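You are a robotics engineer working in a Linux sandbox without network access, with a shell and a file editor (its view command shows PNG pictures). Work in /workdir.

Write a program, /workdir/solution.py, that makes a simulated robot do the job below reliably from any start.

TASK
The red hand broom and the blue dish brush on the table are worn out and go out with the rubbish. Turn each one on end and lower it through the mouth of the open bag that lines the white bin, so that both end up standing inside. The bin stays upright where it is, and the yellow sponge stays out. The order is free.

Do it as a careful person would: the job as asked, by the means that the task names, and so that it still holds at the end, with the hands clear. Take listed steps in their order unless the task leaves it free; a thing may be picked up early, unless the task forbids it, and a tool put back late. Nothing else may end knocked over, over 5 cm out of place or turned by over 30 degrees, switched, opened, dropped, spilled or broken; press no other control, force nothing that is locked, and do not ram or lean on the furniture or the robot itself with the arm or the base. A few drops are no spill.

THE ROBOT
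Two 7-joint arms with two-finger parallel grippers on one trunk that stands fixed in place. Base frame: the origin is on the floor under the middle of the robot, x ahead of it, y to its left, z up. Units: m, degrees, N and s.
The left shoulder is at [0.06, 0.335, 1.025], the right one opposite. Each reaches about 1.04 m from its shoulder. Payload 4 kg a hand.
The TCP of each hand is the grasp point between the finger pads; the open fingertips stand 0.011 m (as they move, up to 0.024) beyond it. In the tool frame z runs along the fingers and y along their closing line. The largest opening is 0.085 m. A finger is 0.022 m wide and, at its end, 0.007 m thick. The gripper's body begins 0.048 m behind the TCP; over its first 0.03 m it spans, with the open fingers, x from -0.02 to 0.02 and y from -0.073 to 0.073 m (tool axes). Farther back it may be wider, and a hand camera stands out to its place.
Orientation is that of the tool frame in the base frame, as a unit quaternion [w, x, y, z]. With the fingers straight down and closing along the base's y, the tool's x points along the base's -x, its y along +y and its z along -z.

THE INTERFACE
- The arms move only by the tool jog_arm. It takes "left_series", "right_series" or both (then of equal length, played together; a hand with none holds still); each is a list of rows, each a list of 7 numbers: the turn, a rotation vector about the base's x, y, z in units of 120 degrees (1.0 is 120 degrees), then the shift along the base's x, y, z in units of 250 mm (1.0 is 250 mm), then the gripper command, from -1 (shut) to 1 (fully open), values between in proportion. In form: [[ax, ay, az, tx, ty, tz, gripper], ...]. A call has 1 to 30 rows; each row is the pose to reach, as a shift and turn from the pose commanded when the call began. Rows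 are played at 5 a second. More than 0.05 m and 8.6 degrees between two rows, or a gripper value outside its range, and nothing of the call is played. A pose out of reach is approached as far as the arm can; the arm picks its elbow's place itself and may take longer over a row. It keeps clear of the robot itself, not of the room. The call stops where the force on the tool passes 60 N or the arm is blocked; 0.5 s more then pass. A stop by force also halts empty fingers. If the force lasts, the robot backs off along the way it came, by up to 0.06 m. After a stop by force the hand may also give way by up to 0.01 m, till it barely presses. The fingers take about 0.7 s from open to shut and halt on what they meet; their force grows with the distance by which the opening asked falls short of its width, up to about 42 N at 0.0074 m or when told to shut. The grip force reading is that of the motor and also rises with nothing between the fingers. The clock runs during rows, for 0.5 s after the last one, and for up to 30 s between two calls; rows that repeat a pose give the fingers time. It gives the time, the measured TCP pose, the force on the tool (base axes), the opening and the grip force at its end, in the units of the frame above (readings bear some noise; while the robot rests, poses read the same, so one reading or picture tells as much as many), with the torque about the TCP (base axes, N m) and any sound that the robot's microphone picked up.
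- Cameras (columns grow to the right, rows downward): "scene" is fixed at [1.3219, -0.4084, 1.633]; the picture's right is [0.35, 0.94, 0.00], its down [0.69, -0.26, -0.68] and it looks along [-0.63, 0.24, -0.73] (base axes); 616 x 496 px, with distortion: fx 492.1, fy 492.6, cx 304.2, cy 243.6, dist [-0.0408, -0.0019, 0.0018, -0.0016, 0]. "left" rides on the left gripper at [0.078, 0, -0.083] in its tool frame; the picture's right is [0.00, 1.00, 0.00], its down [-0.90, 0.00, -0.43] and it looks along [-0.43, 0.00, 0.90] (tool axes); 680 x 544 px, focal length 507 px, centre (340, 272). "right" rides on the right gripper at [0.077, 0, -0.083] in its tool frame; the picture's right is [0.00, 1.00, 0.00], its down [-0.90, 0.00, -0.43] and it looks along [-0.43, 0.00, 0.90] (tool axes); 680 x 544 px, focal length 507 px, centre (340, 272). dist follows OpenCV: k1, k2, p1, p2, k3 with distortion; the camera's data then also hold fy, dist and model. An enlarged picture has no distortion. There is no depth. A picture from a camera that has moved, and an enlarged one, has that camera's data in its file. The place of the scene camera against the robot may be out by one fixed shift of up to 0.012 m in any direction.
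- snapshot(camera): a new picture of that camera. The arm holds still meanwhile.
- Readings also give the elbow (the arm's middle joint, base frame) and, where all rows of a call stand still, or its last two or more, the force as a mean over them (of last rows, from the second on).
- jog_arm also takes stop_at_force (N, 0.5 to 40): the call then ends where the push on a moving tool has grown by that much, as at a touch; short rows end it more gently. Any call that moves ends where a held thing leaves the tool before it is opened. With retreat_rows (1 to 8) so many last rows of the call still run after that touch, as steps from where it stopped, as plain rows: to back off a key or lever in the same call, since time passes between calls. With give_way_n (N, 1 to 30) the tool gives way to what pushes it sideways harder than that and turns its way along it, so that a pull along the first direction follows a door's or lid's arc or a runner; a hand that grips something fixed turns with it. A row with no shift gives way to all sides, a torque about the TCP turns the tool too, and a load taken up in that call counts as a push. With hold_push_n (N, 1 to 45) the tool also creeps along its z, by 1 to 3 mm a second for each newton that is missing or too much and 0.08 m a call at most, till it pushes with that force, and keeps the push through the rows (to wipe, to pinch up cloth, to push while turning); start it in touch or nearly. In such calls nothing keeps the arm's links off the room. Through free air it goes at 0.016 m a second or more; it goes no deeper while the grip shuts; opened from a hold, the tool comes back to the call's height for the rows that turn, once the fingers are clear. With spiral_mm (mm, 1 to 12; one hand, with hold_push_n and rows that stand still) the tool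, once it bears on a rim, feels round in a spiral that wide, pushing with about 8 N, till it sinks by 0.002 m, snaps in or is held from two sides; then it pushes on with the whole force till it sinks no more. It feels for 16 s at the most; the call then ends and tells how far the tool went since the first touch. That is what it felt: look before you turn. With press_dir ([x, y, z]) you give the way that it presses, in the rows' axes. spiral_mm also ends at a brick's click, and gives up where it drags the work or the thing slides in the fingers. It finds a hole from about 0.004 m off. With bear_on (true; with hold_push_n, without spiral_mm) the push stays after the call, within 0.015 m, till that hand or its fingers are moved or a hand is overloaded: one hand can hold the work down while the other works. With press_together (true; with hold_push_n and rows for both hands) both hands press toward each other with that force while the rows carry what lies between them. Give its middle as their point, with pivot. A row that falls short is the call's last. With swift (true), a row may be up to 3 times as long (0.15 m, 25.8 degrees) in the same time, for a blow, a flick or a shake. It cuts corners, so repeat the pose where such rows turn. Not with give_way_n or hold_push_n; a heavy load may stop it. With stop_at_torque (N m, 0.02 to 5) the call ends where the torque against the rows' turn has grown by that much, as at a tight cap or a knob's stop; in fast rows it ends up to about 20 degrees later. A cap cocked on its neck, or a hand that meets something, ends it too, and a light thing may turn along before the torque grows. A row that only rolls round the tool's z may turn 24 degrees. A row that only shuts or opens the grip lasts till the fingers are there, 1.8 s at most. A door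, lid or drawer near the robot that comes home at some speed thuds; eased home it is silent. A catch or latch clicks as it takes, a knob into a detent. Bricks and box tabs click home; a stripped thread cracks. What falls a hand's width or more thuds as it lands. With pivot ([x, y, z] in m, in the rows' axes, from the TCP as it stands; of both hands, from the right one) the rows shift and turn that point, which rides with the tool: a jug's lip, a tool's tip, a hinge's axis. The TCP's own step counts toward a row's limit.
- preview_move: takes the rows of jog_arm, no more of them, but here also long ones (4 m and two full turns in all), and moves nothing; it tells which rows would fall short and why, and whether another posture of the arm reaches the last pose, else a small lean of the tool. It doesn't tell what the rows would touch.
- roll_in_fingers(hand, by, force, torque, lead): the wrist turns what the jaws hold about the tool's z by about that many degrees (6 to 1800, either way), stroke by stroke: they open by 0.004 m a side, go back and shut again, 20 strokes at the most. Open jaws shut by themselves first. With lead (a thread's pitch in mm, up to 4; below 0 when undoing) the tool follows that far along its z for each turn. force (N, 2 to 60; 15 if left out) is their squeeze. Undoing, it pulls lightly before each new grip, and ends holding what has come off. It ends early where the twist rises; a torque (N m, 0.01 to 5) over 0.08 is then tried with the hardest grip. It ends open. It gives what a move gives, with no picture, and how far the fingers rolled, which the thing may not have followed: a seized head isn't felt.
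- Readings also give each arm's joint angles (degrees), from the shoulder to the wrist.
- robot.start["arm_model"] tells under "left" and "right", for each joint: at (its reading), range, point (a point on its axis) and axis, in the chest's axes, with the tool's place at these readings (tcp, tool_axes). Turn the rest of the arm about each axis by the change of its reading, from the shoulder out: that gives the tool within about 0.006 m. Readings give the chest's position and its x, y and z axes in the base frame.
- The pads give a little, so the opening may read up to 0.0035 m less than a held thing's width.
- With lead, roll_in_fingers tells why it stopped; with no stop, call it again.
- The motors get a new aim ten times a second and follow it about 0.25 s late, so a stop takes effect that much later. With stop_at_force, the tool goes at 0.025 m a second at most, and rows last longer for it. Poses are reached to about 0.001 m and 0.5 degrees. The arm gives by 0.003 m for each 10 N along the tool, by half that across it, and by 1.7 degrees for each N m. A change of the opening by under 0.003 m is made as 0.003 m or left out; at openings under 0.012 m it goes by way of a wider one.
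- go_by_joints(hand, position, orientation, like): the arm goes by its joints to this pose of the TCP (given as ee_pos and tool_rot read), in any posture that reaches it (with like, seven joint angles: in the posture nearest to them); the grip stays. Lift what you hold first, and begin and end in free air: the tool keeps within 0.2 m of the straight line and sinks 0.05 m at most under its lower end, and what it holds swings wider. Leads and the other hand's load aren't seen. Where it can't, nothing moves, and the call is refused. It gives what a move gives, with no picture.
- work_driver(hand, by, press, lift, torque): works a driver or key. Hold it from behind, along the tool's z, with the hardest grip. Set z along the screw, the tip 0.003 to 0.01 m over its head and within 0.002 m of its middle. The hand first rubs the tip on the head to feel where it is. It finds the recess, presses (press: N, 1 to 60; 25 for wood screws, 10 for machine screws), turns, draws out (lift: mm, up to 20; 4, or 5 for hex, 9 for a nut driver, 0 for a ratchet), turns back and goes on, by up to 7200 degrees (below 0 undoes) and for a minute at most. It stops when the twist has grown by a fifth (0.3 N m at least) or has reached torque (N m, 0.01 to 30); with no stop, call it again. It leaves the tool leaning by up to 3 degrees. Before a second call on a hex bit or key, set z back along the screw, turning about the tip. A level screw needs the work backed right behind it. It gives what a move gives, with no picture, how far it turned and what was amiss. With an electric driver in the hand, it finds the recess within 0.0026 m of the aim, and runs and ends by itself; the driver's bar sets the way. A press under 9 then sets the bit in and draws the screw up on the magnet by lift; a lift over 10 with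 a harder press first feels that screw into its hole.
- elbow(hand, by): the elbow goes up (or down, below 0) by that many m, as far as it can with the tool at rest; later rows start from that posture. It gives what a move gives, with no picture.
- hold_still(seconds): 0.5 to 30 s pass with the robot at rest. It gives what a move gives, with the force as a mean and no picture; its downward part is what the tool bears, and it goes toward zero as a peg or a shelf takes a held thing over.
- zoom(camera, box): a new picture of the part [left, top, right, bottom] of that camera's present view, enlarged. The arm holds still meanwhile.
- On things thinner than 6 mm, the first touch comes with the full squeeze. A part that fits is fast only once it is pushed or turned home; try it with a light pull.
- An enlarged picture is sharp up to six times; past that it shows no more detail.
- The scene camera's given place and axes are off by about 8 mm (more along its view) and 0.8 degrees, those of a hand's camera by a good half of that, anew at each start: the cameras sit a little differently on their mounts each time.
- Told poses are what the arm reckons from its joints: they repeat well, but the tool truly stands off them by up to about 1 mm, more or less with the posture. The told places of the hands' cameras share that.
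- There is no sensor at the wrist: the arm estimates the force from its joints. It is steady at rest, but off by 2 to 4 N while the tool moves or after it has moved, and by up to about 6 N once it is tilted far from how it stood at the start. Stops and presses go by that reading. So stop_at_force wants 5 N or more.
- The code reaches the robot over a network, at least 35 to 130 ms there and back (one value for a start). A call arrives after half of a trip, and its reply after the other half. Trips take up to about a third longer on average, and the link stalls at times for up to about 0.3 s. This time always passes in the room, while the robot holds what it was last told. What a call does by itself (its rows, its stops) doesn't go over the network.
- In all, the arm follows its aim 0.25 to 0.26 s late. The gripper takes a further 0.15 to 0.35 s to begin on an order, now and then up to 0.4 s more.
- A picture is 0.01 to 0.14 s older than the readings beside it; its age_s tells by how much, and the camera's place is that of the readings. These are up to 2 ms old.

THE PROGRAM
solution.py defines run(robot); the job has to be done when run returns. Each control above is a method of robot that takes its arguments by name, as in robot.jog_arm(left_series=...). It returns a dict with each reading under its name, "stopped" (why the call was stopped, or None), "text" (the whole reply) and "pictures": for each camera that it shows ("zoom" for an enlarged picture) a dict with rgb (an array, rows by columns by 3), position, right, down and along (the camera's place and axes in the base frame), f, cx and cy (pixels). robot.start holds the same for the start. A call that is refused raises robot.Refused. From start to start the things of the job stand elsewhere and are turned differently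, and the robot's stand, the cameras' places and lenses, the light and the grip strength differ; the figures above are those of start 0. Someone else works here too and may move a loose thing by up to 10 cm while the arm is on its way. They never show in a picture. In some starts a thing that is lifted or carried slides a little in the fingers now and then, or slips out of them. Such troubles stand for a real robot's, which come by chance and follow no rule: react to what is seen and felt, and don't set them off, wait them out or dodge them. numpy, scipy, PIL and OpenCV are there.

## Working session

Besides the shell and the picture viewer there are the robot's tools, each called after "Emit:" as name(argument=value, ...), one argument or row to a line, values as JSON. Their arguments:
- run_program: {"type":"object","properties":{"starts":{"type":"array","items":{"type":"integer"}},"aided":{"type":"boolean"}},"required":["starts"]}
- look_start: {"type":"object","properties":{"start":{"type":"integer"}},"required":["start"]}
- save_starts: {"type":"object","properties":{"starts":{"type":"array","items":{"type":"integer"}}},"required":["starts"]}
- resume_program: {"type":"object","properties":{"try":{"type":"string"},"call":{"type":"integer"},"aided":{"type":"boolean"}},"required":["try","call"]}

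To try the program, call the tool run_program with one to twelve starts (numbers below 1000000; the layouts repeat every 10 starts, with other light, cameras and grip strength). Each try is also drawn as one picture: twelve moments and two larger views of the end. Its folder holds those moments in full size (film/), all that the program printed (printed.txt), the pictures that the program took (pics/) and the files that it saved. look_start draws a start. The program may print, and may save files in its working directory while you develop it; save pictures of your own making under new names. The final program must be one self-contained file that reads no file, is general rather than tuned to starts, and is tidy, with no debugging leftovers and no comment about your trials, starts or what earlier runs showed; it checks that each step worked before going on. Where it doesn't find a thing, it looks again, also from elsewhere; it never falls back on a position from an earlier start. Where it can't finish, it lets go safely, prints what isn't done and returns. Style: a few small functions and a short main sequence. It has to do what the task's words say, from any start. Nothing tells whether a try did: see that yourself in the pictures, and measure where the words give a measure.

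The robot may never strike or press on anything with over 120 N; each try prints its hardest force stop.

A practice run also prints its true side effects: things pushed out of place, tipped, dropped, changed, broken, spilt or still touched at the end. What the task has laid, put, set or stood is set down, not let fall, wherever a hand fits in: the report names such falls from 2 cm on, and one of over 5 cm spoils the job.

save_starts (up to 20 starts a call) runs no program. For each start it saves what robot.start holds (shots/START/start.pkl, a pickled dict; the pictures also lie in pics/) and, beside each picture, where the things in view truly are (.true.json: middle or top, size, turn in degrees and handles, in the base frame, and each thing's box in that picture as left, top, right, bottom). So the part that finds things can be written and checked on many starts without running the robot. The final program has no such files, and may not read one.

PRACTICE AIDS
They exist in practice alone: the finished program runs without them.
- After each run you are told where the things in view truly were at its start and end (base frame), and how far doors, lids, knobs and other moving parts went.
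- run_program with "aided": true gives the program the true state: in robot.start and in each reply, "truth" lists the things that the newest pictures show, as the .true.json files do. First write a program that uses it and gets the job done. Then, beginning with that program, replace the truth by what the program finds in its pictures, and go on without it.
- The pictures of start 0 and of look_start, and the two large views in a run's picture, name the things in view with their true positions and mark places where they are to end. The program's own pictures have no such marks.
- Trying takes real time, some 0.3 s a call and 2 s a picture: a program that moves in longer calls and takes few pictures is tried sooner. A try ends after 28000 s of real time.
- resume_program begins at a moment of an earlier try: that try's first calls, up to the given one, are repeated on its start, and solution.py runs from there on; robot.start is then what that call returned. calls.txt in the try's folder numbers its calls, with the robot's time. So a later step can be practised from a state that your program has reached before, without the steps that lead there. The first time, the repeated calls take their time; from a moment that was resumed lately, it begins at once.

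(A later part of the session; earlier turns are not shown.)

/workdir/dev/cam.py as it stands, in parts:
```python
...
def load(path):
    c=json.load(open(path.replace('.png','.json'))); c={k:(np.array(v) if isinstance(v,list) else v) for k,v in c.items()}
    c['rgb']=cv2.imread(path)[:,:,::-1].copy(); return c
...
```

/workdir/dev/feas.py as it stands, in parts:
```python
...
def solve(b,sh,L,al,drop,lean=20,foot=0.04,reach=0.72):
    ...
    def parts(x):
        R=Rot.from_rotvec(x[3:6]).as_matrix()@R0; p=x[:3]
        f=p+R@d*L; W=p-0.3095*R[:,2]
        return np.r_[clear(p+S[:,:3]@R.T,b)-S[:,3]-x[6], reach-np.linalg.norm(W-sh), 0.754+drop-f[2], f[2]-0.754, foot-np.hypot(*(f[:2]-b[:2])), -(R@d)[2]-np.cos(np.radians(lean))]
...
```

```bash
cd /workdir/dev; cat > p1_model.py <<'E'
"""Stand the red hand broom and the blue dish brush on end in the lined bin.

Each tool is taken at a slant by the end of its handle, so that the hand can follow it through
the mouth of the bag and set it down on the bottom. A tool that cannot be taken like that is
first laid down again, turned, on a free part of the table.
"""
from dataclasses import dataclass, field
from itertools import product

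import cv2
import numpy as np
from scipy.optimize import least_squares, minimize
from scipy.spatial.transform import Rotation

# ---------------------------------------------------------------- shapes (m); balls are x, y, z, r

TABLE_Z, BOTTOM_Z, RIM_Z = 0.75, 0.754, 1.11
MOUTH = np.array([0.131, 0.096])                   # inner half sizes of the bin at its rim
TAPER, CORNER, CUFF = 0.028, 0.035, 0.014
WORK_AREA = np.array([[0.63, -0.53], [1.0, 0.53]])  # the part of the table that things are laid on
SIDE_WALL_Y, TRUNK_X = -0.70, 0.16
UP = np.array([0.0, 0.0, 1.0])
HANDS = ("left", "right")
RNG = np.random.default_rng(0)


def chain(*knots, step=0.012):
    """Balls in a row through the given ones."""
    runs = [np.linspace(a, b, int(np.linalg.norm(np.subtract(a, b)[:3]) / step) + 1, endpoint=False)
            for a, b in zip(knots, knots[1:])]
    return np.vstack(runs + [knots[-1]])


def mirrored(balls):
    return np.vstack([balls, np.multiply(balls, [1, -1, 1, 1])])


def hand_balls(opening):
    y = opening / 2
    side = [(0.008, y + 0.004, 0.02, 0.0035), (-0.008, y + 0.004, 0.02, 0.0035), (0, y + 0.005, 0.003, 0.012),
            (0, y + 0.01, -0.016, 0.015), (0, y / 2 + 0.033, -0.037, 0.017), (0, y / 4 + 0.044, -0.057, 0.018),
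            (0, 0.053, -0.078, 0.018), (0, 0.02, -0.075, 0.025), (0.065, 0.033, -0.154, 0.018)]
    camera = [(0.081, 0, -0.1, 0.02), (0.055, 0, -0.115, 0.01), (0.065, 0, -0.154, 0.018), (-0.04, 0, -0.103, 0.021)]
    wrist = chain((0, 0, -0.125, 0.04), (0, 0, -0.275, 0.04), (0, 0, -0.31, 0.055), step=0.026)
    return np.vstack([mirrored(side), camera, wrist])


@dataclass(eq=False)
class Tool:
    """A brush in its own frame: x runs from the handle to the head, the bristles point along -z."""
    name: str
    plastic: np.ndarray
    bristles: np.ndarray
    handle_end: tuple      # where it is held to be put into the bin
    handle_neck: tuple     # where it is held to be laid down again
    pose: np.ndarray = None

    @property
    def balls(self):
        return np.vstack([self.plastic, self.bristles])

    @property
    def outline(self):
        """Fewer balls, for planning."""
        return np.vstack([self.plastic[::2], self.bristles])


def new_tools():
    dish = Tool("dish brush",
                np.vstack([chain((-0.115, 0, -0.011, 0.009), (-0.065, 0, -0.006, 0.011), (0, 0, 0.003, 0.008),
                                 (0.05, 0, 0.012, 0.007), (0.1, 0, 0.011, 0.008)),
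                           [(0.102 + 0.014 * np.cos(a), 0.014 * np.sin(a), 0.009, 0.007) for a in np.arange(10) * 0.628]]),
                np.array([(0.102 + 0.014 * np.cos(a), 0.014 * np.sin(a), -0.01, 0.01) for a in np.arange(6) * 1.047]),
                (-0.095, 0, -0.009), (-0.035, 0, -0.002))
    broom = Tool("hand broom",
                 np.vstack([chain((-0.131, 0, 0.026, 0.011), (0, 0, 0.022, 0.012)),
                            mirrored(chain((-0.012, 0.008, 0.017, 0.01), (0.09, 0.008, 0.017, 0.01),
                                           (0.132, 0.004, 0.017, 0.01)))]),
                 np.vstack([chain((0, 0, z, 0.018), (0.124, 0, z, 0.018), step=0.03) for z in (-0.021, 0)]),
                 (-0.112, 0, 0.025), (-0.045, 0, 0.023))
    return [dish, broom]


# ---------------------------------------------------------------- geometry; poses are 4 x 4 matrices

def pose(position=(0, 0, 0), turn=np.eye(3)):
    position = np.asarray(position, float)
    out = np.zeros(np.broadcast_shapes(position.shape[:-1], np.shape(turn)[:-2]) + (4, 4))
    out[..., :3, :3], out[..., :3, 3], out[..., 3, 3] = turn, position, 1
    return out


def euler(axes, *degrees):
    return Rotation.from_euler(axes, np.squeeze(np.stack(np.broadcast_arrays(*degrees), -1)), degrees=True).as_matrix()


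def placed(frame, balls):
    """Balls or points given in a frame (or in many), in the base frame."""
    balls = np.atleast_2d(balls)
    centres = balls[:, :3] @ np.swapaxes(frame[..., :3, :3], -1, -2) + frame[..., None, :3, 3]
    return np.concatenate([centres, np.broadcast_to(balls[:, 3:], centres.shape[:-1] + (balls.shape[1] - 3,))], -1)


def lowest(balls):
    return (balls[..., 2] - balls[..., 3]).min(-1)


def raised(frame, height):
    return pose(np.multiply.outer(height, UP)) @ frame


def apart(a, b):
    """Distance (m) and angle (degrees) between two poses."""
    turn = Rotation.from_matrix(a[:3, :3] @ b[:3, :3].T)
    return np.linalg.norm(a[:3, 3] - b[:3, 3]), np.degrees(turn.magnitude())


def excess(x):
    return np.maximum(x, 0)


def beyond_lining(points, bin_pose):
    """How far points lie outside the bin's inner wall, measured level; below 0 inside."""
    local = np.abs((points[..., :2] - bin_pose[:2, 3]) @ bin_pose[:2, :2])
    inset = TAPER * np.clip((RIM_Z - points[..., 2]) / (RIM_Z - BOTTOM_Z), 0, 1)
    u, v = (local[..., i] - MOUTH[i] + inset + CORNER for i in (0, 1))
    return np.hypot(excess(u), excess(v)) + np.minimum(np.maximum(u, v), 0) - CORNER


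def gap_to_bin(balls, bin_pose, inside=False):
    out, above = beyond_lining(balls, bin_pose), balls[..., 2] - RIM_Z
    level = np.abs(out - CUFF / 2) - CUFF / 2 if inside else out - CUFF
    return np.where(above > 0, np.hypot(excess(level), above), np.maximum(level, above)) - balls[..., 3]


def gap_between(balls, others):
    squares = (balls[..., :3] ** 2).sum(-1)[..., None] - 2 * balls[..., :3] @ others[:, :3].T + (others[:, :3] ** 2).sum(-1)
    return (np.sqrt(excess(squares)) - others[:, 3]).min(-1, initial=1.0) - balls[..., 3]


@dataclass
class Room:
    """What an arm has to keep clear of."""
    bin_pose: np.ndarray
    things: np.ndarray

    def gap(self, balls):
        walls = np.minimum(balls[..., 1] - SIDE_WALL_Y, balls[..., 0] - TRUNK_X) - balls[..., 3]
        return np.minimum(np.minimum(gap_to_bin(balls, self.bin_pose), gap_between(balls, self.things)), walls).min(-1)


class Arm:
    """Kinematics of one arm, for many postures (degrees) at once."""

    def __init__(self, hand, start):
        model = {key: np.array(value) for key, value in start["arm_model"][hand].items()}
        chest = pose(start["chest position"], np.transpose(start["chest axes"]))
        self.hand, self.side = hand, 1 if hand == "left" else -1
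        self.zero, self.points = model["at"], placed(chest, model["point"])
        self.cross = [np.cross(np.eye(3), chest[:3, :3] @ axis / np.linalg.norm(axis)) for axis in model["axis"]]
        self.tool = chest @ pose(model["tcp"], Rotation.from_matrix(model["tool_axes"].T).as_matrix())
        self.low, self.high = model["range"].T + np.array([[15, 10, 15, 18, 15, 8, 12]]) * [[1], [-1]]

    def reach(self, q):
        """The tool's pose and the elbow's place."""
        angles = np.radians(q - self.zero)[..., None, None]
        frame = np.eye(4)
        for i, (k, point) in enumerate(zip(self.cross, self.points)):
            turn = np.eye(3) + np.sin(angles[..., i, :, :]) * k + (1 - np.cos(angles[..., i, :, :])) * (k @ k)
            frame = frame @ pose(point - turn @ point, turn)
            if i == 3:
                elbow = placed(frame, point)[..., 0, :]
        return frame @ self.tool, elbow

    def body(self, q, opening):
        """The tool's pose, and the hand and forearm as balls."""
        tool, elbow = self.reach(q)
        balls = placed(tool, hand_balls(opening))
        share = np.linspace(0.2, 1, 5)[:, None]
        forearm = balls[..., -1:, :] * (1 - share) + np.insert(elbow, 3, 0.055, -1)[..., None, :] * share
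        return tool, np.concatenate([balls, forearm], -2)

    def overrun(self, q):
        return excess(q - self.high) + excess(self.low - q)

    def usual(self, swivel=0, roll=0):
        """A posture with the elbow up, to start a search from."""
        return np.array([-swivel, 25, self.side * 1.2 * swivel, 75, 0, 55, roll], float)
E
python3 - <<'E'
import pickle,numpy as np,time
exec(open('p1_model.py').read())
np.set_printoptions(precision=3,suppress=True,linewidth=150)
s=pickle.load(open('../shots/3/start.pkl','rb'))
for h in HANDS:
    a=Arm(h,s)
    for q in ([0,25,0,75,0,55,0],[30,25,0,75,0,55,0],[0,25,30,75,0,55,0],[0,25,0,75,30,55,0],[0,25,0,75,0,55,30]):
        T,e=a.reach(np.array(q,float)); print(h,q,T[:3,3],T[:3,2],T[:3,0],e)
a=Arm('left',s); print(a.reach(np.array([3.2, 26.0, -19.1, 58.4, 10.3, 58.2, -3.0]))[0][:3,3], '0.7197 0.1598 1.1998')
print(a.reach(np.array([84.5, 38.7, 113.9, 93.8, -35.8, 101.4, -153.2]))[0][:3,3], '0.3787 0.1999 1.0993')
t=time.time(); a.body(np.zeros((10000,7)),0.03); print(time.time()-t)
E
```

```text
left [0, 25, 0, 75, 0, 55, 0] [0.678 0.329 1.071] [ 0.423  0.    -0.906] [0.906 0.    0.423] [0.238 0.335 1.406]
left [30, 25, 0, 75, 0, 55, 0] [0.595 0.02  1.071] [ 0.366 -0.211 -0.906] [ 0.785 -0.453  0.423] [0.217 0.246 1.406]
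left [0, 25, 30, 75, 0, 55, 0] [0.618 0.601 1.099] [ 0.33   0.383 -0.863] [0.828 0.321 0.459] [0.241 0.336 1.405]
left [0, 25, 0, 75, 30, 55, 0] [0.684 0.456 1.104] [ 0.442  0.41  -0.798] [ 0.893 -0.287  0.347] [0.238 0.335 1.406]
left [0, 25, 0, 75, 0, 55, 30] [0.678 0.329 1.071] [ 0.423  0.    -0.906] [ 0.785 -0.5    0.366] [0.238 0.335 1.406]
right [0, 25, 0, 75, 0, 55, 0] [ 0.678 -0.329  1.071] [ 0.423 -0.    -0.906] [ 0.906 -0.     0.423] [ 0.238 -0.335  1.406]
right [30, 25, 0, 75, 0, 55, 0] [ 0.595 -0.02   1.071] [ 0.366  0.211 -0.906] [0.785 0.453 0.423] [ 0.217 -0.246  1.406]
right [0, 25, 30, 75, 0, 55, 0] [ 0.619 -0.601  1.099] [ 0.33  -0.383 -0.863] [ 0.828 -0.321  0.459] [ 0.241 -0.336  1.405]
right [0, 25, 0, 75, 30, 55, 0] [ 0.684 -0.455  1.104] [ 0.442 -0.41  -0.798] [0.893 0.287 0.347] [ 0.238 -0.335  1.406]
right [0, 25, 0, 75, 0, 55, 30] [ 0.678 -0.329  1.071] [ 0.423 -0.    -0.906] [0.785 0.5   0.366] [ 0.238 -0.335  1.406]
[0.72  0.159 1.2  ] 0.7197 0.1598 1.1998
[0.379 0.2   1.1  ] 0.3787 0.1999 1.0993
0.05608177185058594
```

```bash
cd /workdir/dev; cat > p2_plan.py <<'E'


# ---------------------------------------------------------------- planning

OPEN, RELEASE, HOLDING = 0.062, 0.044, 0.024      # finger openings
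LONGEST_REACH = 0.715                             # from the shoulder to the wrist


class Trouble(Exception):
    """A step that did not work."""


def joined(*parts):
    """Residuals side by side; the first part gives the number of postures."""
    return np.concatenate([part.reshape(parts[0].shape[:2] + (-1,)) for part in parts], -1)


def descend(residuals, q, rounds=40):
    """Damped least squares from many postures at once; gives the postures and their costs."""
    nudges = np.vstack([np.zeros(7), 0.01 * np.eye(7)])[:, None, :]
    q = np.array(q, float)
    r, damping = residuals(q + nudges), np.full(len(q), 1e-5)
    for _ in range(rounds):
        slope = np.moveaxis(r[1:] - r[0], 0, 1) / 0.01
        normal = slope @ np.swapaxes(slope, 1, 2) + damping[:, None, None] * np.eye(7)
        trial = q - np.linalg.solve(normal, slope @ r[0][..., None])[..., 0]
        r_trial = residuals(trial + nudges)
        better = (r_trial[0] ** 2).sum(-1) < (r[0] ** 2).sum(-1)
        q[better], r[:, better] = trial[better], r_trial[:, better]
        damping *= np.where(better, 0.4, 5)
    return q, (r[0] ** 2).sum(-1)


def posture_for(arm, target, seeds=None):
    """A posture with a high elbow that puts the tool at the target, or None."""
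    if seeds is None:
        seeds = [arm.usual(swivel, roll) for swivel, roll in product((-35, 0, 35), (-140, 0, 140))]

    def residuals(q):
        tool, elbow = arm.reach(q)
        return joined((tool - target)[..., :3, :] * [0.2, 0.2, 0.2, 1], 0.01 * arm.overrun(q),
                      0.02 * (elbow[..., 2] - 1.45), 1e-5 * q)

    q, cost = descend(residuals, seeds)
    best = q[cost.argmin()]
    distance, angle = apart(arm.reach(best)[0], target)
    return best if distance < 0.003 and angle < 1.5 and arm.overrun(best).max() < 2 else None


def within_reach(arm, tools):
    wrist = tools[..., :3, 3] - 0.31 * tools[..., :3, 2]
    return np.linalg.norm(wrist - arm.points[1], axis=-1) < LONGEST_REACH


def hover(grasp):
    """The pose above and behind a grasp from which the hand looks and comes down."""
    return pose(0.085 * UP - 0.035 * grasp[..., :3, 2]) @ grasp


def grasps(tool, spot, pitches, camera_sides):
    """Hand poses on a spot of the handle, the best first. Pitch is the dip of the fingers' line to the head."""
    point = placed(tool.pose, spot)[0]
    heading = np.degrees(np.arctan2(tool.pose[1, 0], tool.pose[0, 0]))
    rolls = (0, 15, -15, 30, -30) if point[2] > TABLE_Z + 0.04 else (0,)
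    roll, pitch, side = np.transpose(list(product(rolls, pitches, camera_sides)))
    turn = euler("ZXYZ", heading, roll, 90 + pitch, side).reshape(-1, 3, 3)
    poses = pose(point - 0.003 * turn[:, :, 2], turn)
    lift = excess(TABLE_Z + 0.0015 - lowest(placed(poses, hand_balls(OPEN))))
    return raised(poses, lift)


def free_grasps(arm, poses, room):
    """Which of the grasps are in reach and leave the hand room, on the way down too."""
    both = np.stack([poses, hover(poses)])
    return (within_reach(arm, both) & (room.gap(placed(both, hand_balls(OPEN))) > 0.02)).all(0)


def approach(arm, grasp, room, seeds=None):
    """The posture above a grasp from which the arm can come down to it, or None."""
    low = posture_for(arm, grasp, seeds)
    high = None if low is None else posture_for(arm, hover(grasp), [low])
    if high is not None and room.gap(arm.body(np.array([low, high]), OPEN)[1]).min() > 0.018:
        return high
    return None


def end_grasps(tool):
    """Grasps that point the tool away from the hand's camera, as the way into the bin needs it."""
    high = placed(tool.pose, tool.handle_end)[0, 2] > TABLE_Z + 0.04
    return grasps(tool, tool.handle_end, (42, 50, 34) if high else (48, 54), (0,))


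def plan_end_grasp(arm, tool, room):
    """A grasp on the end of the handle with the posture above it, or None."""
    poses = end_grasps(tool)
    for grasp in poses[free_grasps(arm, poses, room)]:
        q = approach(arm, grasp, room)
        if q is not None:
            return grasp, q
    return None


def plan_turning(arms, taker, tool, room):
    """A way to lay the tool so that the arm `taker` can grasp its end: arm, grasp, posture, new grasp, posture."""
    low, high = WORK_AREA
    x, y, heading = np.transpose(list(product(np.arange(low[0], high[0], 0.03), np.arange(low[1], high[1], 0.03),
                                              range(-60, 61, 15))))
    old_heading = np.degrees(np.arctan2(tool.pose[1, 0], tool.pose[0, 0]))
    moves = pose(np.column_stack([x, y, 0 * x]), euler("Z", heading - old_heading)) @ pose(-tool.pose[:3, 3] * [1, 1, 0])
    balls = placed(moves @ tool.pose, tool.outline)
    feet = balls[:, balls[0, :, 2] - balls[0, :, 3] < TABLE_Z + 0.012, :2]
    room_left = np.minimum(room.gap(balls), room.gap(placed(moves @ end_grasps(tool)[0], hand_balls(OPEN))))
    good = ((feet > low) & (feet < high)).all((1, 2)) & (room_left > 0.04)
    good &= free_grasps(taker, pose([0.02, 0, 0]) @ moves @ end_grasps(tool)[0], room)
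    cost = np.hypot(x - tool.pose[0, 3], y - tool.pose[1, 3]) + 2 * excess(0.08 - room_left) + x
    cost += 0.001 * np.abs((heading - old_heading + 180) % 360 - 180) + 0.001 * np.abs(heading)
    moves = moves[good][np.argsort(cost[good])]
    necks = grasps(tool, tool.handle_neck, (90, 75, 105, 60, 120), (0, 180))
    for arm in sorted(arms, key=lambda a: a is not taker):
        for grasp in necks[free_grasps(arm, necks, room)]:
            q = approach(arm, grasp, room)
            targets = moves @ grasp
            for target in targets[free_grasps(arm, targets, room)][:4] if q is not None else ():
                q_new = approach(arm, target, room)
                if q_new is not None and np.abs(q_new - q).max() < 230:
                    return arm, grasp, q, target, q_new
    return None


def plan_insertion(arm, tool, held, bin_pose, contents):
    """Postures from above the mouth down to the bottom of the bin, the gap left under the tool, and a cost.

    The tool ends leaning a little toward a wall near its foot, so that it stays on end when let go."""
    ends = [(tool.balls[:, 0].max(), 0, 0), (tool.balls[:, 0].min(), 0, 0)]

    def fit(q, height, margin):
        frame, body = arm.body(q, RELEASE)
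        load = placed(frame @ held, tool.outline)
        foot, top = np.moveaxis(placed(frame @ held, ends), -2, 0)
        both = np.concatenate([body, load], -2)
        gaps = gap_to_bin(both, bin_pose, inside=True)
        lean = (top - foot)[..., :2] / np.linalg.norm(top - foot, axis=-1, keepdims=True)
        return foot, lean, joined(4 * (lowest(load) - height), excess(margin - gaps), 12 * excess(0.009 - gaps),
                                  0.5 * excess(0.02 - gap_between(both, contents)), 0.02 * arm.overrun(q),
                                  excess(top[..., 2] * -1 + foot[..., 2] + 0.15))

    toward = euler("Z", np.arange(0, 360, 45))[:, :, 0] @ bin_pose[:3, :3].T

    def standing(q):
        foot, lean, common = fit(q, BOTTOM_Z, 0.025)
        fallen_top = foot + 0.08 * toward + 0.23 * UP
        return joined(common, 0.15 * (lean - 0.17 * toward[:, :2]),
                      0.5 * excess(-beyond_lining(fallen_top, bin_pose)), 3e-5 * q[..., [2, 4, 6]])

    q, cost = descend(standing, [arm.usual()] * len(toward), rounds=80)
    path = [q[cost.argmin()]]
    bottom = lowest(placed(arm.reach(path[0])[0] @ held, tool.outline))
    for height in np.linspace(bottom, RIM_Z + 0.04, 14)[1:]:
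        def rising(q):
            foot, lean, common = fit(q, height, 0.035)
            return joined(common, 4e-4 * (q - path[-1]), 0.03 * lean, 0.1 * (foot[..., :2] - bin_pose[:2, 3]))

        path.append(descend(rising, [path[-1]], rounds=15)[0][0])
    return np.array(path[::-1]), bottom - BOTTOM_Z, cost.min()


def plan_route(arm, q0, q1, room, load=None):
    """Postures from q0 to q1 that keep clear of the room; a load (balls, tool frame) stays over the table."""
    share = np.linspace(0, 1, 25)[:, None]
    bends = np.sin(np.pi * share * [1, 2, 3])
    line = q0 + share * (q1 - q0)

    def judge(path):
        frame, balls = arm.body(path, OPEN if load is None else HOLDING)
        overhang = 0
        if load is not None:
            carried = placed(frame, load)
            middle = carried[..., :2].mean(-2)
            overhang = (excess(WORK_AREA[0] + 0.04 - middle) + excess(middle - WORK_AREA[1] + 0.06)).sum(-1)
            balls = np.concatenate([balls, carried], -2)
        gap = np.minimum(room.gap(balls), lowest(balls) - TABLE_Z)
        length = (np.diff(path, axis=-2) ** 2).sum((-1, -2)) / 3000
        return gap, length + (500 * excess(0.055 - gap) ** 2 + 8 * overhang ** 2 + 0.05 * arm.overrun(path).sum(-1)).sum(-1)

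    for spread in (10, 25, 45):
        best, sigma = np.zeros((3, 7)), spread * np.array([[1.0], [0.5], [0.25]]) * np.ones(7)
        mean = best
        for _ in range(10):
            trials = np.concatenate([[best], mean + sigma * RNG.standard_normal((90, 3, 7))])
            elite = trials[np.argsort(judge(line + bends @ trials)[1])[:12]]
            best, mean, sigma = elite[0], elite.mean(0), 0.5 * (sigma + elite.std(0))
        path = line + bends @ best
        gap = judge(path)[0]
        if gap.min() > min(0.025, gap[0] - 0.004, gap[-1] - 0.004):
            return path
    raise Trouble(f"no free way for the {arm.hand} arm")


def lookout(arm):
    """The posture in which the hand waits, high up, and its camera sees the table."""
    return posture_for(arm, pose([0.48, 0.36 * arm.side, 1.36], euler("ZYZ", -12 * arm.side, 128, 180)))
E
cat > t_plan.py <<'E'
import pickle,json,time,sys
exec(open('p1_model.py').read()); exec(open('p2_plan.py').read())
np.set_printoptions(precision=3,suppress=True,linewidth=170)
def truth(i):
    T={}
    for j in (i%10,i%10+10):
        for c in ('scene','left','right'):
            for t in json.load(open(f'../shots/{j}/pics/000_{c}.true.json'))['things']: T[t['name']]=t
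    return T
tp=lambda t: pose(t['centre'],euler('Z',t['yaw']))
if __name__=='__main__':
  for i in range(10):
    s=pickle.load(open(f'../shots/{i}/start.pkl','rb')); T=truth(i); arms=[Arm(h,s) for h in HANDS]
    tools=new_tools(); tools[0].pose=tp(T['dish brush']); tools[1].pose=tp(T['hand brush']); B=tp(T['rubbish bin'])
    print('== layout',i,'bin',B[:2,3],T['rubbish bin']['yaw'])
    for k,tool in enumerate(tools):
        room=Room(B,placed(tools[1].pose,tools[1].outline) if k==0 else np.zeros((0,4)))
        held=np.linalg.inv(end_grasps(tool)[0])@tool.pose; res=[]
        for a in arms:
            t=time.time(); path,drop,cost=plan_insertion(a,tool,held,B,np.zeros((0,4))); t1=time.time()-t
            F,body=a.body(path,RELEASE); load=placed(F@held,tool.outline); ax=(F@held)[:,:3,0]
            g=plan_end_grasp(a,tool,room); res.append((cost,a,g,path))
            print('  %-10s %-5s drop %.3f cost %.4f gaps %.3f %.3f lean %2.0f..%2.0f'%(tool.name,a.hand,drop,cost**.5,gap_to_bin(body,B,True).min(),gap_to_bin(load,B,True).min(),*np.degrees(np.arccos(-ax[[0,-1],2]))),'q',path[-1].round(),'step',np.abs(np.diff(path,axis=0)).max().round(),'t%.1f'%t1,'grasp',None if g is None else g[1].round())
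        ok=[r for r in res if r[2] is not None and r[0]**.5<0.06]
        if not ok:
            a=min(res,key=lambda r:r[0])[1]; t=time.time(); r=plan_turning(arms,a,tool,room)
            if r is None: print('     NO TURNING')
            else:
                P=r[3]@np.linalg.inv(r[1])@tool.pose; print('     turn by',r[0].hand,r[2].round(),r[4].round(),'to',P[:2,3],P[:2,0],'t%.1f'%(time.time()-t))
E
time python3 t_plan.py
```

```text
== layout 0 bin [ 0.75  -0.261] 88.0Traceback (most recent call last):
  File "/workdir/dev/t_plan.py", line 18, in <module>
    held=np.linalg.inv(end_grasps(tool)[0])@tool.pose; res=[]
                       ~~~~~~~~~~^^^^^^
  File "<string>", line 90, in end_grasps
  File "<string>", line 66, in grasps
  File "<string>", line 94, in euler
  File "scipy/spatial/transform/_rotation.pyx", line 1413, in scipy.spatial.transform._rotation.Rotation.from_euler
ValueError: Expected axis specification to be a non-empty string of upto 3 characters, got ZXYZ

real	0m0.491s
user	0m0.613s
sys	0m0.051s
```

```bash
cd /workdir/dev; python3 - <<'E'
s=open('p1_model.py').read()
a=s.index('def euler('); b=s.index('def placed(')
s=s[:a]+'''def euler(axes, *degrees):
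    """Turns about the named axes of the moving frame, one after the other."""
    turn = np.eye(3)
    for axis, angle in zip(axes, degrees):
        turn = turn @ Rotation.from_rotvec(np.multiply.outer(np.radians(angle), np.eye(3)["XYZ".index(axis)])).as_matrix()
    return turn


'''+s[b:]
open('p1_model.py','w').write(s)
E
sed -i 's/euler("ZXYZ", heading, roll, 90 + pitch, side).reshape(-1, 3, 3)/euler("ZXYZ", heading, roll, 90 + pitch, side)/' p2_plan.py; time python3 t_plan.py
```

```text
== layout 0 bin [ 0.75  -0.261] 88.0
  dish brush left  drop 0.000 cost 0.0000 gaps 0.034 0.033 lean 19..10 q [ 2. 52. -0. 67. -0.  4. -0.] step 16.0 t0.2 grasp None
  dish brush right drop 0.000 cost 0.0002 gaps 0.033 0.033 lean  2..10 q [-14.  68.  -2.  27.  -3.  32.  -4.] step 21.0 t0.2 grasp [ -4.  30.   1. 120. 112.  20.  44.]
  hand broom left  drop 0.000 cost 0.0000 gaps 0.039 0.033 lean 20..10 q [ 2. 34.  0. 74.  0. 40.  0.] step 15.0 t0.2 grasp [57. 60.  3. 51. 46. 83. 49.]
  hand broom right drop 0.000 cost 0.0001 gaps 0.033 0.033 lean 12..10 q [-28.  27.   1.  86.   3.  33.   2.] step 13.0 t0.2 grasp [  9.  34.  -3. 107. -86.  31. -58.]
== layout 1 bin [0.825 0.   ] 90.0
  dish brush left  drop 0.000 cost 0.0000 gaps 0.034 0.033 lean 15..10 q [-0. 41. -0. 73. -0. 28. -0.] step 9.0 t0.2 grasp None
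  dish brush right drop 0.000 cost 0.0000 gaps 0.034 0.033 lean 15..10 q [-0. 41. -0. 73. -0. 28. -0.] step 9.0 t0.2 grasp [ -2.  32.  13. 116.  53. -16. 132.]
  hand broom left  drop 0.000 cost 0.0000 gaps 0.034 0.033 lean 17..10 q [-0. 34. -0. 74. -0. 40. -0.] step 9.0 t0.2 grasp [ 20.  27.   2. 125. 103.  35.  57.]
  hand broom right drop 0.000 cost 0.0000 gaps 0.034 0.033 lean 17..10 q [-0. 45. -0. 69. -0. 14. -0.] step 9.0 t0.2 grasp [61. 57.  2. 56. 47. 29. 97.]
== layout 2 bin [0.812 0.079] -5.0
  dish brush left  drop 0.000 cost 0.0000 gaps 0.034 0.033 lean 13..10 q [-40.  41.  -0.  71.  -0.  29.  -0.] step 27.0 t0.2 grasp None
  dish brush right drop 0.000 cost 0.0000 gaps 0.034 0.033 lean 16..10 q [-5. 41.  0. 73.  0. 28.  0.] step 12.0 t0.2 grasp None
     turn by right [ 17.  57.   3.  44.   2.  65. -18.] [  16.   61.    5.   35.    6.   94. -134.] to [ 0.69 -0.2 ] [0.5   0.866] t0.5
  hand broom left  drop -0.000 cost 0.0000 gaps 0.034 0.033 lean 15..10 q [-40.  35.  -0.  73.  -0.  40.  -0.] step 26.0 t0.2 grasp None
  hand broom right drop 0.000 cost 0.0000 gaps 0.035 0.033 lean 18..10 q [-5. 34. -0. 74. -0. 40. -0.] step 13.0 t0.2 grasp None
     turn by left [-12.  51.   4.  47.  -3.  82. -58.] [-15.  40. -17.  71.  12.  71. 163.] to [0.66 0.4 ] [0.966 0.259] t0.1
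== layout 3 bin [0.715 0.143] -180.0
  dish brush left  drop 0.000 cost 0.0000 gaps 0.025 0.033 lean 11..10 q [ 0. 52. -0. 67. -0.  4. -0.] step 17.0 t0.2 grasp None
  dish brush right drop 0.000 cost 0.0000 gaps 0.034 0.033 lean 15..10 q [ 0. 52.  0. 67. -0.  4. -0.] step 12.0 t0.2 grasp [ 17.  30.  25. 125.  30. -17. 142.]
  hand broom left  drop -0.000 cost 0.0000 gaps 0.034 0.033 lean 14..10 q [-45.  35.  -0.  73.  -0.  40.  -0.] step 25.0 t0.2 grasp [-40.  37.   0. 100. -69.  49. -59.]
  hand broom right drop 0.000 cost 0.0000 gaps 0.034 0.032 lean 17..10 q [ 0. 45. -0. 69. -0. 14. -0.] step 12.0 t0.2 grasp None
== layout 4 bin [ 0.655 -0.001] 115.0
  dish brush left  drop 0.000 cost 0.0000 gaps 0.033 0.033 lean  6..10 q [-25.  41.   0.  72.   0.  29.   0.] step 18.0 t0.2 grasp [ 60.  58.   2.  56.  43.  43. 108.]
  dish brush right drop 0.000 cost 0.0000 gaps 0.034 0.033 lean  9..10 q [-20.  41.  -0.  73.  -0.  29.  -0.] step 16.0 t0.2 grasp [ 15.  28.  -3. 125. 116.  24.  39.]
  hand broom left  drop 0.000 cost 0.0000 gaps 0.033 0.033 lean  8..10 q [-25.  46.  -0.  68.  -0.  15.  -0.] step 19.0 t0.2 grasp None
  hand broom right drop 0.000 cost 0.0000 gaps 0.033 0.033 lean 12..10 q [-20.  45.  -0.  68.  -0.  15.  -0.] step 17.0 t0.2 grasp None
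     turn by left [-7. 54.  2. 42. -1. 85. 72.] [-12.  41.  -3.  68.   2.  71. 160.] to [0.66 0.46] [0.866 0.5  ] t0.1
== layout 5 bin [ 0.732 -0.069] 173.0
  dish brush left  drop 0.000 cost 0.0000 gaps 0.034 0.033 lean 14..10 q [-38.  41.  -0.  71.  -0.  29.  -0.] step 35.0 t0.2 grasp None
  dish brush right drop 0.000 cost 0.0000 gaps 0.034 0.033 lean 13..10 q [-7. 41.  0. 73.  0. 28.  0.] step 8.0 t0.2 grasp None
     turn by right [-14.  52.   4.  52.  -3.  76. -63.] [  -8.   58.   14.   40.  -12.   83. -163.] to [ 0.75 -0.47] [ 1. -0.] t0.5
  hand broom left  drop 0.000 cost 0.0000 gaps 0.034 0.033 lean 16..10 q [ 7. 34.  0. 74.  0. 40.  0.] step 8.0 t0.2 grasp None
  hand broom right drop 0.000 cost 0.0000 gaps 0.034 0.033 lean 15..10 q [-7. 34. -0. 74. -0. 40. -0.] step 8.0 t0.2 grasp None
     turn by left [-22.  55.   4.  41.  -9.  70. -66.] [ -3.  46.  -0.  59.  14.  82. 150.] to [0.66 0.46] [0.866 0.5  ] t0.1
== layout 6 bin [0.775 0.   ] 90.0
  dish brush left  drop 0.000 cost 0.0000 gaps 0.033 0.033 lean 14..10 q [ 0. 52. -0. 67. -0.  4. -0.] step 10.0 t0.2 grasp [ 53.  66.   1.  39.  16.  35. 155.]
  dish brush right drop 0.000 cost 0.0000 gaps 0.033 0.033 lean 14..10 q [-0. 52.  0. 67.  0.  4.  0.] step 10.0 t0.2 grasp [ 18.  35.   4. 108.  75.  31.  62.]
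  hand broom left  drop 0.000 cost 0.0000 gaps 0.034 0.033 lean 16..10 q [-0. 34.  0. 74.  0. 40.  0.] step 9.0 t0.2 grasp None
  hand broom right drop 0.000 cost 0.0000 gaps 0.034 0.033 lean 16..10 q [-0. 34. -0. 74. -0. 40. -0.] step 9.0 t0.2 grasp None
     turn by left [-19.  50.   4.  51.   7.  68. -44.] [-16.  50.  -4.  52.  -2.  92. 163.] to [0.63 0.46] [0.866 0.5  ] t0.1
== layout 7 bin [0.825 0.   ] 90.0
  dish brush left  drop 0.000 cost 0.0000 gaps 0.034 0.033 lean 15..10 q [ 0. 52. -0. 67. -0.  4. -0.] step 9.0 t0.2 grasp None
  dish brush right drop 0.000 cost 0.0000 gaps 0.034 0.033 lean 15..10 q [-0. 52.  0. 67.  0.  4.  0.] step 9.0 t0.2 grasp None
     NO TURNING
  hand broom left  drop 0.000 cost 0.0000 gaps 0.034 0.033 lean 17..10 q [ 0. 34.  0. 74.  0. 40.  0.] step 9.0 t0.2 grasp None
  hand broom right drop 0.000 cost 0.0000 gaps 0.034 0.033 lean 17..10 q [-0. 34. -0. 74. -0. 40. -0.] step 9.0 t0.2 grasp None
     turn by left [ -2.  56.   4.  46.  -8.  49. -80.] [  26.   50.   27.   62.    8.   61. -163.] to [0.78 0.31] [ 0.866 -0.5  ] t0.2
== layout 8 bin [0.793 0.034] 3.0
  dish brush left  drop 0.000 cost 0.0000 gaps 0.034 0.033 lean 14..10 q [-3. 41. -0. 73. -0. 28. -0.] step 7.0 t0.2 grasp None
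  dish brush right drop 0.000 cost 0.0000 gaps 0.033 0.033 lean 15..10 q [ 3. 52. -0. 67. -0.  4. -0.] step 9.0 t0.2 grasp None
     turn by right [10. 54.  2. 50. -4. 61.  8.] [  12.   58.    5.   42.    7.   90. -129.] to [ 0.69 -0.26] [0.5   0.866] t0.4
  hand broom left  drop 0.000 cost 0.0000 gaps 0.034 0.033 lean 16..10 q [-3. 34. -0. 74. -0. 40. -0.] step 8.0 t0.2 grasp [-35.  33.  -0. 109. -76.  44. -54.]
  hand broom right drop 0.000 cost 0.0000 gaps 0.034 0.033 lean 16..10 q [ 3. 34. -0. 74. -0. 40. -0.] step 7.0 t0.2 grasp None
== layout 9 bin [ 0.663 -0.079] 176.0
  dish brush left  drop 0.000 cost 0.0000 gaps 0.034 0.033 lean 13..10 q [ 4. 52.  0. 67.  0.  4.  0.] step 14.0 t0.2 grasp None
  dish brush right drop 0.000 cost 0.0000 gaps 0.033 0.031 lean 11..10 q [-4. 52.  0. 67. -0.  4. -0.] step 17.0 t0.2 grasp None
     turn by right [-10.  40.   1.  77.  -1.  63.  42.] [  2.  56.   3.  45.  -2.  79. -15.] to [ 0.75 -0.32] [ 0.966 -0.259] t0.6
  hand broom left  drop 0.000 cost 0.0000 gaps 0.034 0.033 lean 15..10 q [ 4. 34. -0. 74. -0. 40. -0.] step 9.0 t0.2 grasp None
  hand broom right drop 0.000 cost 0.0000 gaps 0.034 0.033 lean 13..10 q [-4. 34.  0. 74.  0. 40.  0.] step 10.0 t0.2 grasp None
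     turn by left [  2.  55.   0.  47. -29.  66.  71.] [ -6.  64. -10.  28. -13. 109. 133.] to [0.66 0.28] [0.707 0.707] t0.1
real	0m12.203s
user	0m11.217s
sys	0m1.004s
```

```bash
cd /workdir/dev; python3 - <<'E'
s=open('p2_plan.py').read()
s=s.replace('''    rolls = (0, 15, -15, 30, -30) if point[2] > TABLE_Z + 0.04 else (0,)
    roll, pitch, side = np.transpose(list(product(rolls, pitches, camera_sides)))
''','''    roll, pitch, side = np.transpose(list(product((0, 12, -12, 22, -22, 32, -32), pitches, camera_sides)))
''')
s=s.replace('''    return raised(poses, lift)
''','''    return raised(poses, lift)[lift <= max(0.012, lift[0] + 0.002)]
''')
s=s.replace('''        gaps = gap_to_bin(both, bin_pose, inside=True)
''','''        gaps = np.concatenate([gap_to_bin(body, bin_pose, "wall"), gap_to_bin(load, bin_pose, "inside")], -1)
''')
open('p2_plan.py','w').write(s)
s=open('p1_model.py').read()
s=s.replace('''def gap_to_bin(balls, bin_pose, inside=False):
''','''def gap_to_bin(balls, bin_pose, keep="outside"):
    """The room that balls have, if they are to stay outside the bin, inside it, or just off its wall."""
''')
s=s.replace('''    level = np.abs(out - CUFF / 2) - CUFF / 2 if inside else out - CUFF
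''','''    level = {"outside": out - CUFF, "inside": -out, "wall": np.maximum(out - CUFF, -out)}[keep]
''')
s=s.replace("(-0.035, 0, -0.002))","(0.015, 0, 0.005))")
open('p1_model.py','w').write(s)
s=open('t_plan.py').read()
s=s.replace("B,True","B,'wall'").replace("for a in arms:\n","for a in arms:\n            if k==0 and a.hand=='left': continue\n").replace("'q',path[-1].round(),","'q',path[-1].round(),'foot',(placed(F[-1]@held,(0.13,0,0))[0,:2]-B[:2,3]).round(2),'to',(-ax[-1,:2]).round(2),")
open('t_plan.py','w').write(s)
E
time python3 t_plan.py | sed 's/  */ /g'
```

```text
== layout 0 bin [ 0.75 -0.261] 88.0
 dish brush right drop 0.104 cost 0.5727 gaps -0.006 -0.004 lean 7..17 q [ 53. 40. 66. 79. -2. 55. -80.] foot [-0.04 -0.04] to [-0.21 -0.21] step 29.0 t0.2 grasp [ -4. 30. 1. 120. 112. 20. 44.]
 turn by right [-15. 47. 3. 64. 2. 54. -18.] [-15. 53. 2. 53. -6. 60. 18.] to [ 0.75 -0.5 ] [1. 0.] t0.8
 hand broom left drop 0.342 cost 1.4045 gaps 0.191 0.036 lean 21..46 q [-55. -1. 58. 59. 2. 109. 104.] foot [-0.99 0.91] to [ 0.72 -0.03] step 48.0 t0.2 grasp [56. 61. 3. 47. 45. 86. 53.]
 hand broom right drop -0.000 cost 0.0040 gaps 0.026 0.024 lean 10.. 9 q [-15. 46. -27. 59. -9. 54. 42.] foot [0. 0.05] to [ 0.16 -0.01] step 11.0 t0.2 grasp [ 9. 34. -3. 107. -86. 31. -58.]
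== layout 1 bin [0.825 0. ] 90.0
 dish brush right drop 0.350 cost 1.4215 gaps 0.204 0.029 lean 9..24 q [ -1. -23. -0. 77. -1. 102. 1.] foot [-0.64 -0.33] to [0.4 0. ] step 27.0 t0.2 grasp [ -2. 32. 13. 116. 53. -16. 132.]
 turn by right [ 1. 54. 23. 52. -23. 63. -163.] [ -1. 50. 16. 59. -17. 58. -163.] to [ 0.75 -0.41] [1. 0.] t0.3
 hand broom left drop 0.342 cost 1.4045 gaps 0.178 0.033 lean 16..46 q [ -3. -2. 60. 59. 1. 109. -104.] foot [-0.46 0.64] to [-0.73 0. ] step 25.0 t0.2 grasp [ 17. 26. 1. 126. 107. 33. 52.]
 hand broom right drop 0.342 cost 1.4045 gaps 0.181 0.035 lean 16..46 q [ -3. -2. 60. 59. 2. 109. -104.] foot [-0.46 -0.64] to [-0.73 -0. ] step 25.0 t0.2 grasp [ 61. 58. 2. 54. 45. 32. 100.]
 turn by left [ -9. 48. -10. 55. 7. 78. 163.] [-15. 40. -17. 71. 11. 71. 163.] to [0.66 0.4 ] [0.966 0.259] t0.1
== layout 2 bin [0.812 0.079] -5.0
 dish brush right drop 0.350 cost 1.4215 gaps 0.201 0.014 lean 11..24 q [ -5. -23. 1. 77. 0. 102. 1.] foot [-0.62 -0.42] to [ 0.4 -0.03] step 29.0 t0.2 grasp None
 turn by right [ 19. 49. 3. 61. 3. 56. -21.] [ 1. 61. 1. 34. -14. 92. 120.] to [ 0.69 -0.23] [ 0.5 -0.866] t0.5
 hand broom left drop 0.342 cost 1.4045 gaps 0.175 0.035 lean 14..47 q [ -24. -2. 78. 58. 2. 109. -104.] foot [-0.72 0.69] to [-0.56 -0.46] step 54.0 t0.2 grasp None
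 hand broom right drop 0.342 cost 1.4045 gaps 0.196 0.033 lean 17..47 q [-59. -2. 62. 59. 2. 109. 104.] foot [-1.09 -0.69] to [ 0.72 -0.06] step 37.0 t0.2 grasp None
 turn by left [-12. 51. 4. 47. -3. 82. -58.] [-15. 40. -17. 71. 12. 71. 163.] to [0.66 0.4 ] [0.966 0.259] t0.1
== layout 3 bin [0.715 0.143] -180.0
 dish brush right drop 0.350 cost 1.4215 gaps 0.203 0.009 lean 8..24 q [ -1. -23. -0. 77. -1. 102. 1.] foot [-0.53 -0.47] to [0.4 0. ] step 29.0 t0.2 grasp [ 17. 30. 25. 125. 30. -17. 142.]
 turn by right [-14. 70. -63. 29. 58. 95. 163.] [ -2. 58. 1. 38. -1. 83. 138.] to [ 0.72 -0.35] [ 0.707 -0.707] t0.3
 hand broom left drop 0.000 cost 0.0029 gaps 0.025 0.024 lean 12.. 9 q [ 6. 35. -13. 76. -3. 34. 30.] foot [ 0.05 -0. ] to [ 0. -0.16] step 4.0 t0.2 grasp [-40. 37. 0. 100. -69. 49. -59.]
 hand broom right drop 0.342 cost 1.4045 gaps 0.200 0.008 lean 16..46 q [-56. -1. 59. 59. 2. 109. 104.] foot [-0.97 -0.79] to [0.73 0. ] step 53.0 t0.2 grasp None
== layout 4 bin [ 0.655 -0.001] 115.0
 dish brush right drop 0.000 cost 0.0081 gaps 0.020 0.026 lean 7.. 9 q [ 61. 61. 65. 54. -18. 68. -66.] foot [ 0.03 -0.02] to [ 0.08 -0.14] step 15.0 t0.2 grasp [ 15. 28. -3. 125. 116. 24. 39.]
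 hand broom left drop 0.342 cost 1.4045 gaps 0.182 0.034 lean 7..46 q [ -23. -2. 65. 59. 2. 109. -104.] foot [-0.45 0.75] to [-0.66 -0.31] step 32.0 t0.2 grasp None
 hand broom right drop 0.000 cost 0.0034 gaps 0.025 0.024 lean 10.. 9 q [ 48. 51. 20. 45. 20. 74. -64.] foot [ 0.02 -0.04] to [0.15 0.07] step 4.0 t0.2 grasp None
 turn by left [-7. 54. 2. 42. -1. 85. 72.] [-12. 41. -3. 68. 2. 71. 160.] to [0.66 0.46] [0.866 0.5 ] t0.1
== layout 5 bin [ 0.732 -0.069] 173.0
 dish brush right drop 0.000 cost 0.0078 gaps 0.020 0.027 lean 9.. 9 q [ 40. 58. 31. 43. 8. 62. -57.] foot [ 0.03 -0.02] to [ 0.16 -0.03] step 14.0 t0.2 grasp None
 turn by right [ -9. 49. 4. 58. -3. 73. -67.] [ 0. 58. 5. 39. -4. 83. -132.] to [ 0.72 -0.35] [0.707 0.707] t0.5
 hand broom left drop 0.342 cost 1.4045 gaps 0.210 0.036 lean 14..46 q [-53. -1. 56. 59. 1. 109. 104.] foot [-0.94 0.75] to [ 0.72 -0.09] step 21.0 t0.2 grasp None
 hand broom right drop 0.342 cost 1.4045 gaps 0.210 0.036 lean 11..46 q [-65. -1. 58. 59. 2. 109. 104.] foot [-1.02 -0.53] to [ 0.72 -0.09] step 34.0 t0.2 grasp None
 turn by left [-22. 59. 4. 32. -8. 78. -68.] [ -5. 45. -1. 61. 12. 80. 152.] to [0.66 0.46] [0.866 0.5 ] t0.1
== layout 6 bin [0.775 0. ] 90.0
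 dish brush right drop 0.350 cost 1.4271 gaps 0.169 0.034 lean 14..65 q [ 93. -104. -41. 103. 7. 89. 5.] foot [-0.69 -0.28] to [-0.64 -0.64] step 38.0 t0.2 grasp [ 18. 35. 4. 108. 75. 31. 62.]
 turn by right [ -4. 50. -0. 60. 10. 59. 142.] [ -3. 48. -0. 62. 12. 59. 132.] to [ 0.72 -0.41] [ 0.707 -0.707] t0.3
 hand broom left drop 0.342 cost 1.4045 gaps 0.181 0.035 lean 13..46 q [ -31. -2. 77. 58. 2. 109. -104.] foot [-0.72 0.77] to [-0.51 -0.51] step 38.0 t0.2 grasp None
 hand broom right drop 0.342 cost 1.4045 gaps 0.185 0.035 lean 13..46 q [ -31. -2. 77. 58. 2. 109. -104.] foot [-0.72 -0.77] to [-0.51 0.51] step 38.0 t0.2 grasp None
 turn by left [-19. 50. 4. 51. 7. 68. -44.] [-16. 50. -4. 52. -2. 92. 163.] to [0.63 0.46] [0.866 0.5 ] t0.1
== layout 7 bin [0.825 0. ] 90.0
 dish brush right drop 0.350 cost 1.4215 gaps 0.204 0.029 lean 9..24 q [ -1. -23. -0. 77. -1. 102. 1.] foot [-0.64 -0.33] to [0.4 0. ] step 27.0 t0.2 grasp None
 turn by right [ 1. 58. 2. 39. -2. 70. 93.] [ -3. 50. -1. 58. -8. 65. 140.] to [ 0.72 -0.29] [ 0.707 -0.707] t0.5
 hand broom left drop 0.342 cost 1.4045 gaps 0.178 0.034 lean 16..47 q [ -3. -2. 60. 59. 1. 109. -104.] foot [-0.46 0.64] to [-0.73 0. ] step 25.0 t0.2 grasp None
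 hand broom right drop 0.342 cost 1.4045 gaps 0.178 0.033 lean 16..47 q [ -3. -2. 60. 59. 1. 109. -104.] foot [-0.46 -0.64] to [-0.73 -0. ] step 24.0 t0.2 grasp None
 turn by left [ -2. 54. 4. 50. -9. 44. -79.] [ 14. 51. 7. 56. 25. 56. -156.] to [0.84 0.31] [ 0.707 -0.707] t0.2
== layout 8 bin [0.793 0.034] 3.0
 dish brush right drop 0.350 cost 1.4215 gaps 0.205 0.009 lean 9..24 q [ -0. -24. -1. 77. -1. 102. 2.] foot [-0.61 -0.35] to [0.4 0.02] step 32.0 t0.2 grasp None
 turn by right [10. 62. 4. 30. -3. 88. 7.] [ 11. 60. 5. 34. -4. 85. -143.] to [ 0.72 -0.23] [0.707 0.707] t0.4
 hand broom left drop 0.342 cost 1.4045 gaps 0.176 0.008 lean 13..46 q [ -33. -2. 77. 58. 2. 109. -104.] foot [-0.76 0.74] to [-0.49 -0.54] step 38.0 t0.3 grasp [-35. 33. -0. 109. -76. 44. -54.]
 hand broom right drop 0.342 cost 1.4045 gaps 0.202 0.041 lean 15..46 q [-55. -1. 58. 59. 2. 109. 104.] foot [-1.03 -0.69] to [0.72 0.04] step 22.0 t0.2 grasp None
 turn by left [ -5. 50. 5. 50. -4. 81. -141.] [ -3. 40. 7. 70. -5. 71. -140.] to [0.66 0.37] [ 0.866 -0.5 ] t0.1
== layout 9 bin [ 0.663 -0.079] 176.0
 dish brush right drop 0.350 cost 1.4215 gaps 0.204 0.020 lean 3..24 q [-120. -32. 10. 79. 10. 109. -5.] foot [-0.68 -0.25] to [-0.3 -0.26] step 44.0 t0.2 grasp None
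 turn by right [ -4. 45. 6. 66. -4. 69. -139.] [ 0. 58. 5. 39. -4. 83. -132.] to [ 0.72 -0.35] [0.707 0.707] t0.5
 hand broom left drop 0.342 cost 1.4045 gaps 0.209 0.028 lean 12..46 q [-54. -1. 58. 59. 1. 109. 104.] foot [-0.89 0.74] to [ 0.72 -0.05] step 35.0 t0.2 grasp None
 hand broom right drop 0.001 cost 0.0616 gaps 0.017 0.017 lean 11.. 9 q [ 31. 62. -11. 20. 44. 98. -83.] foot [ 0.05 -0.02] to [ 0.12 -0.1 ] step 5.0 t0.2 grasp None
 turn by left [ 2. 55. 0. 47. -29. 66. 71.] [ -6. 64. -10. 28. -13. 109. 133.] to [0.66 0.28] [0.707 0.707] t0.1
real	0m12.933s
user	0m11.736s
sys	0m1.237s
```

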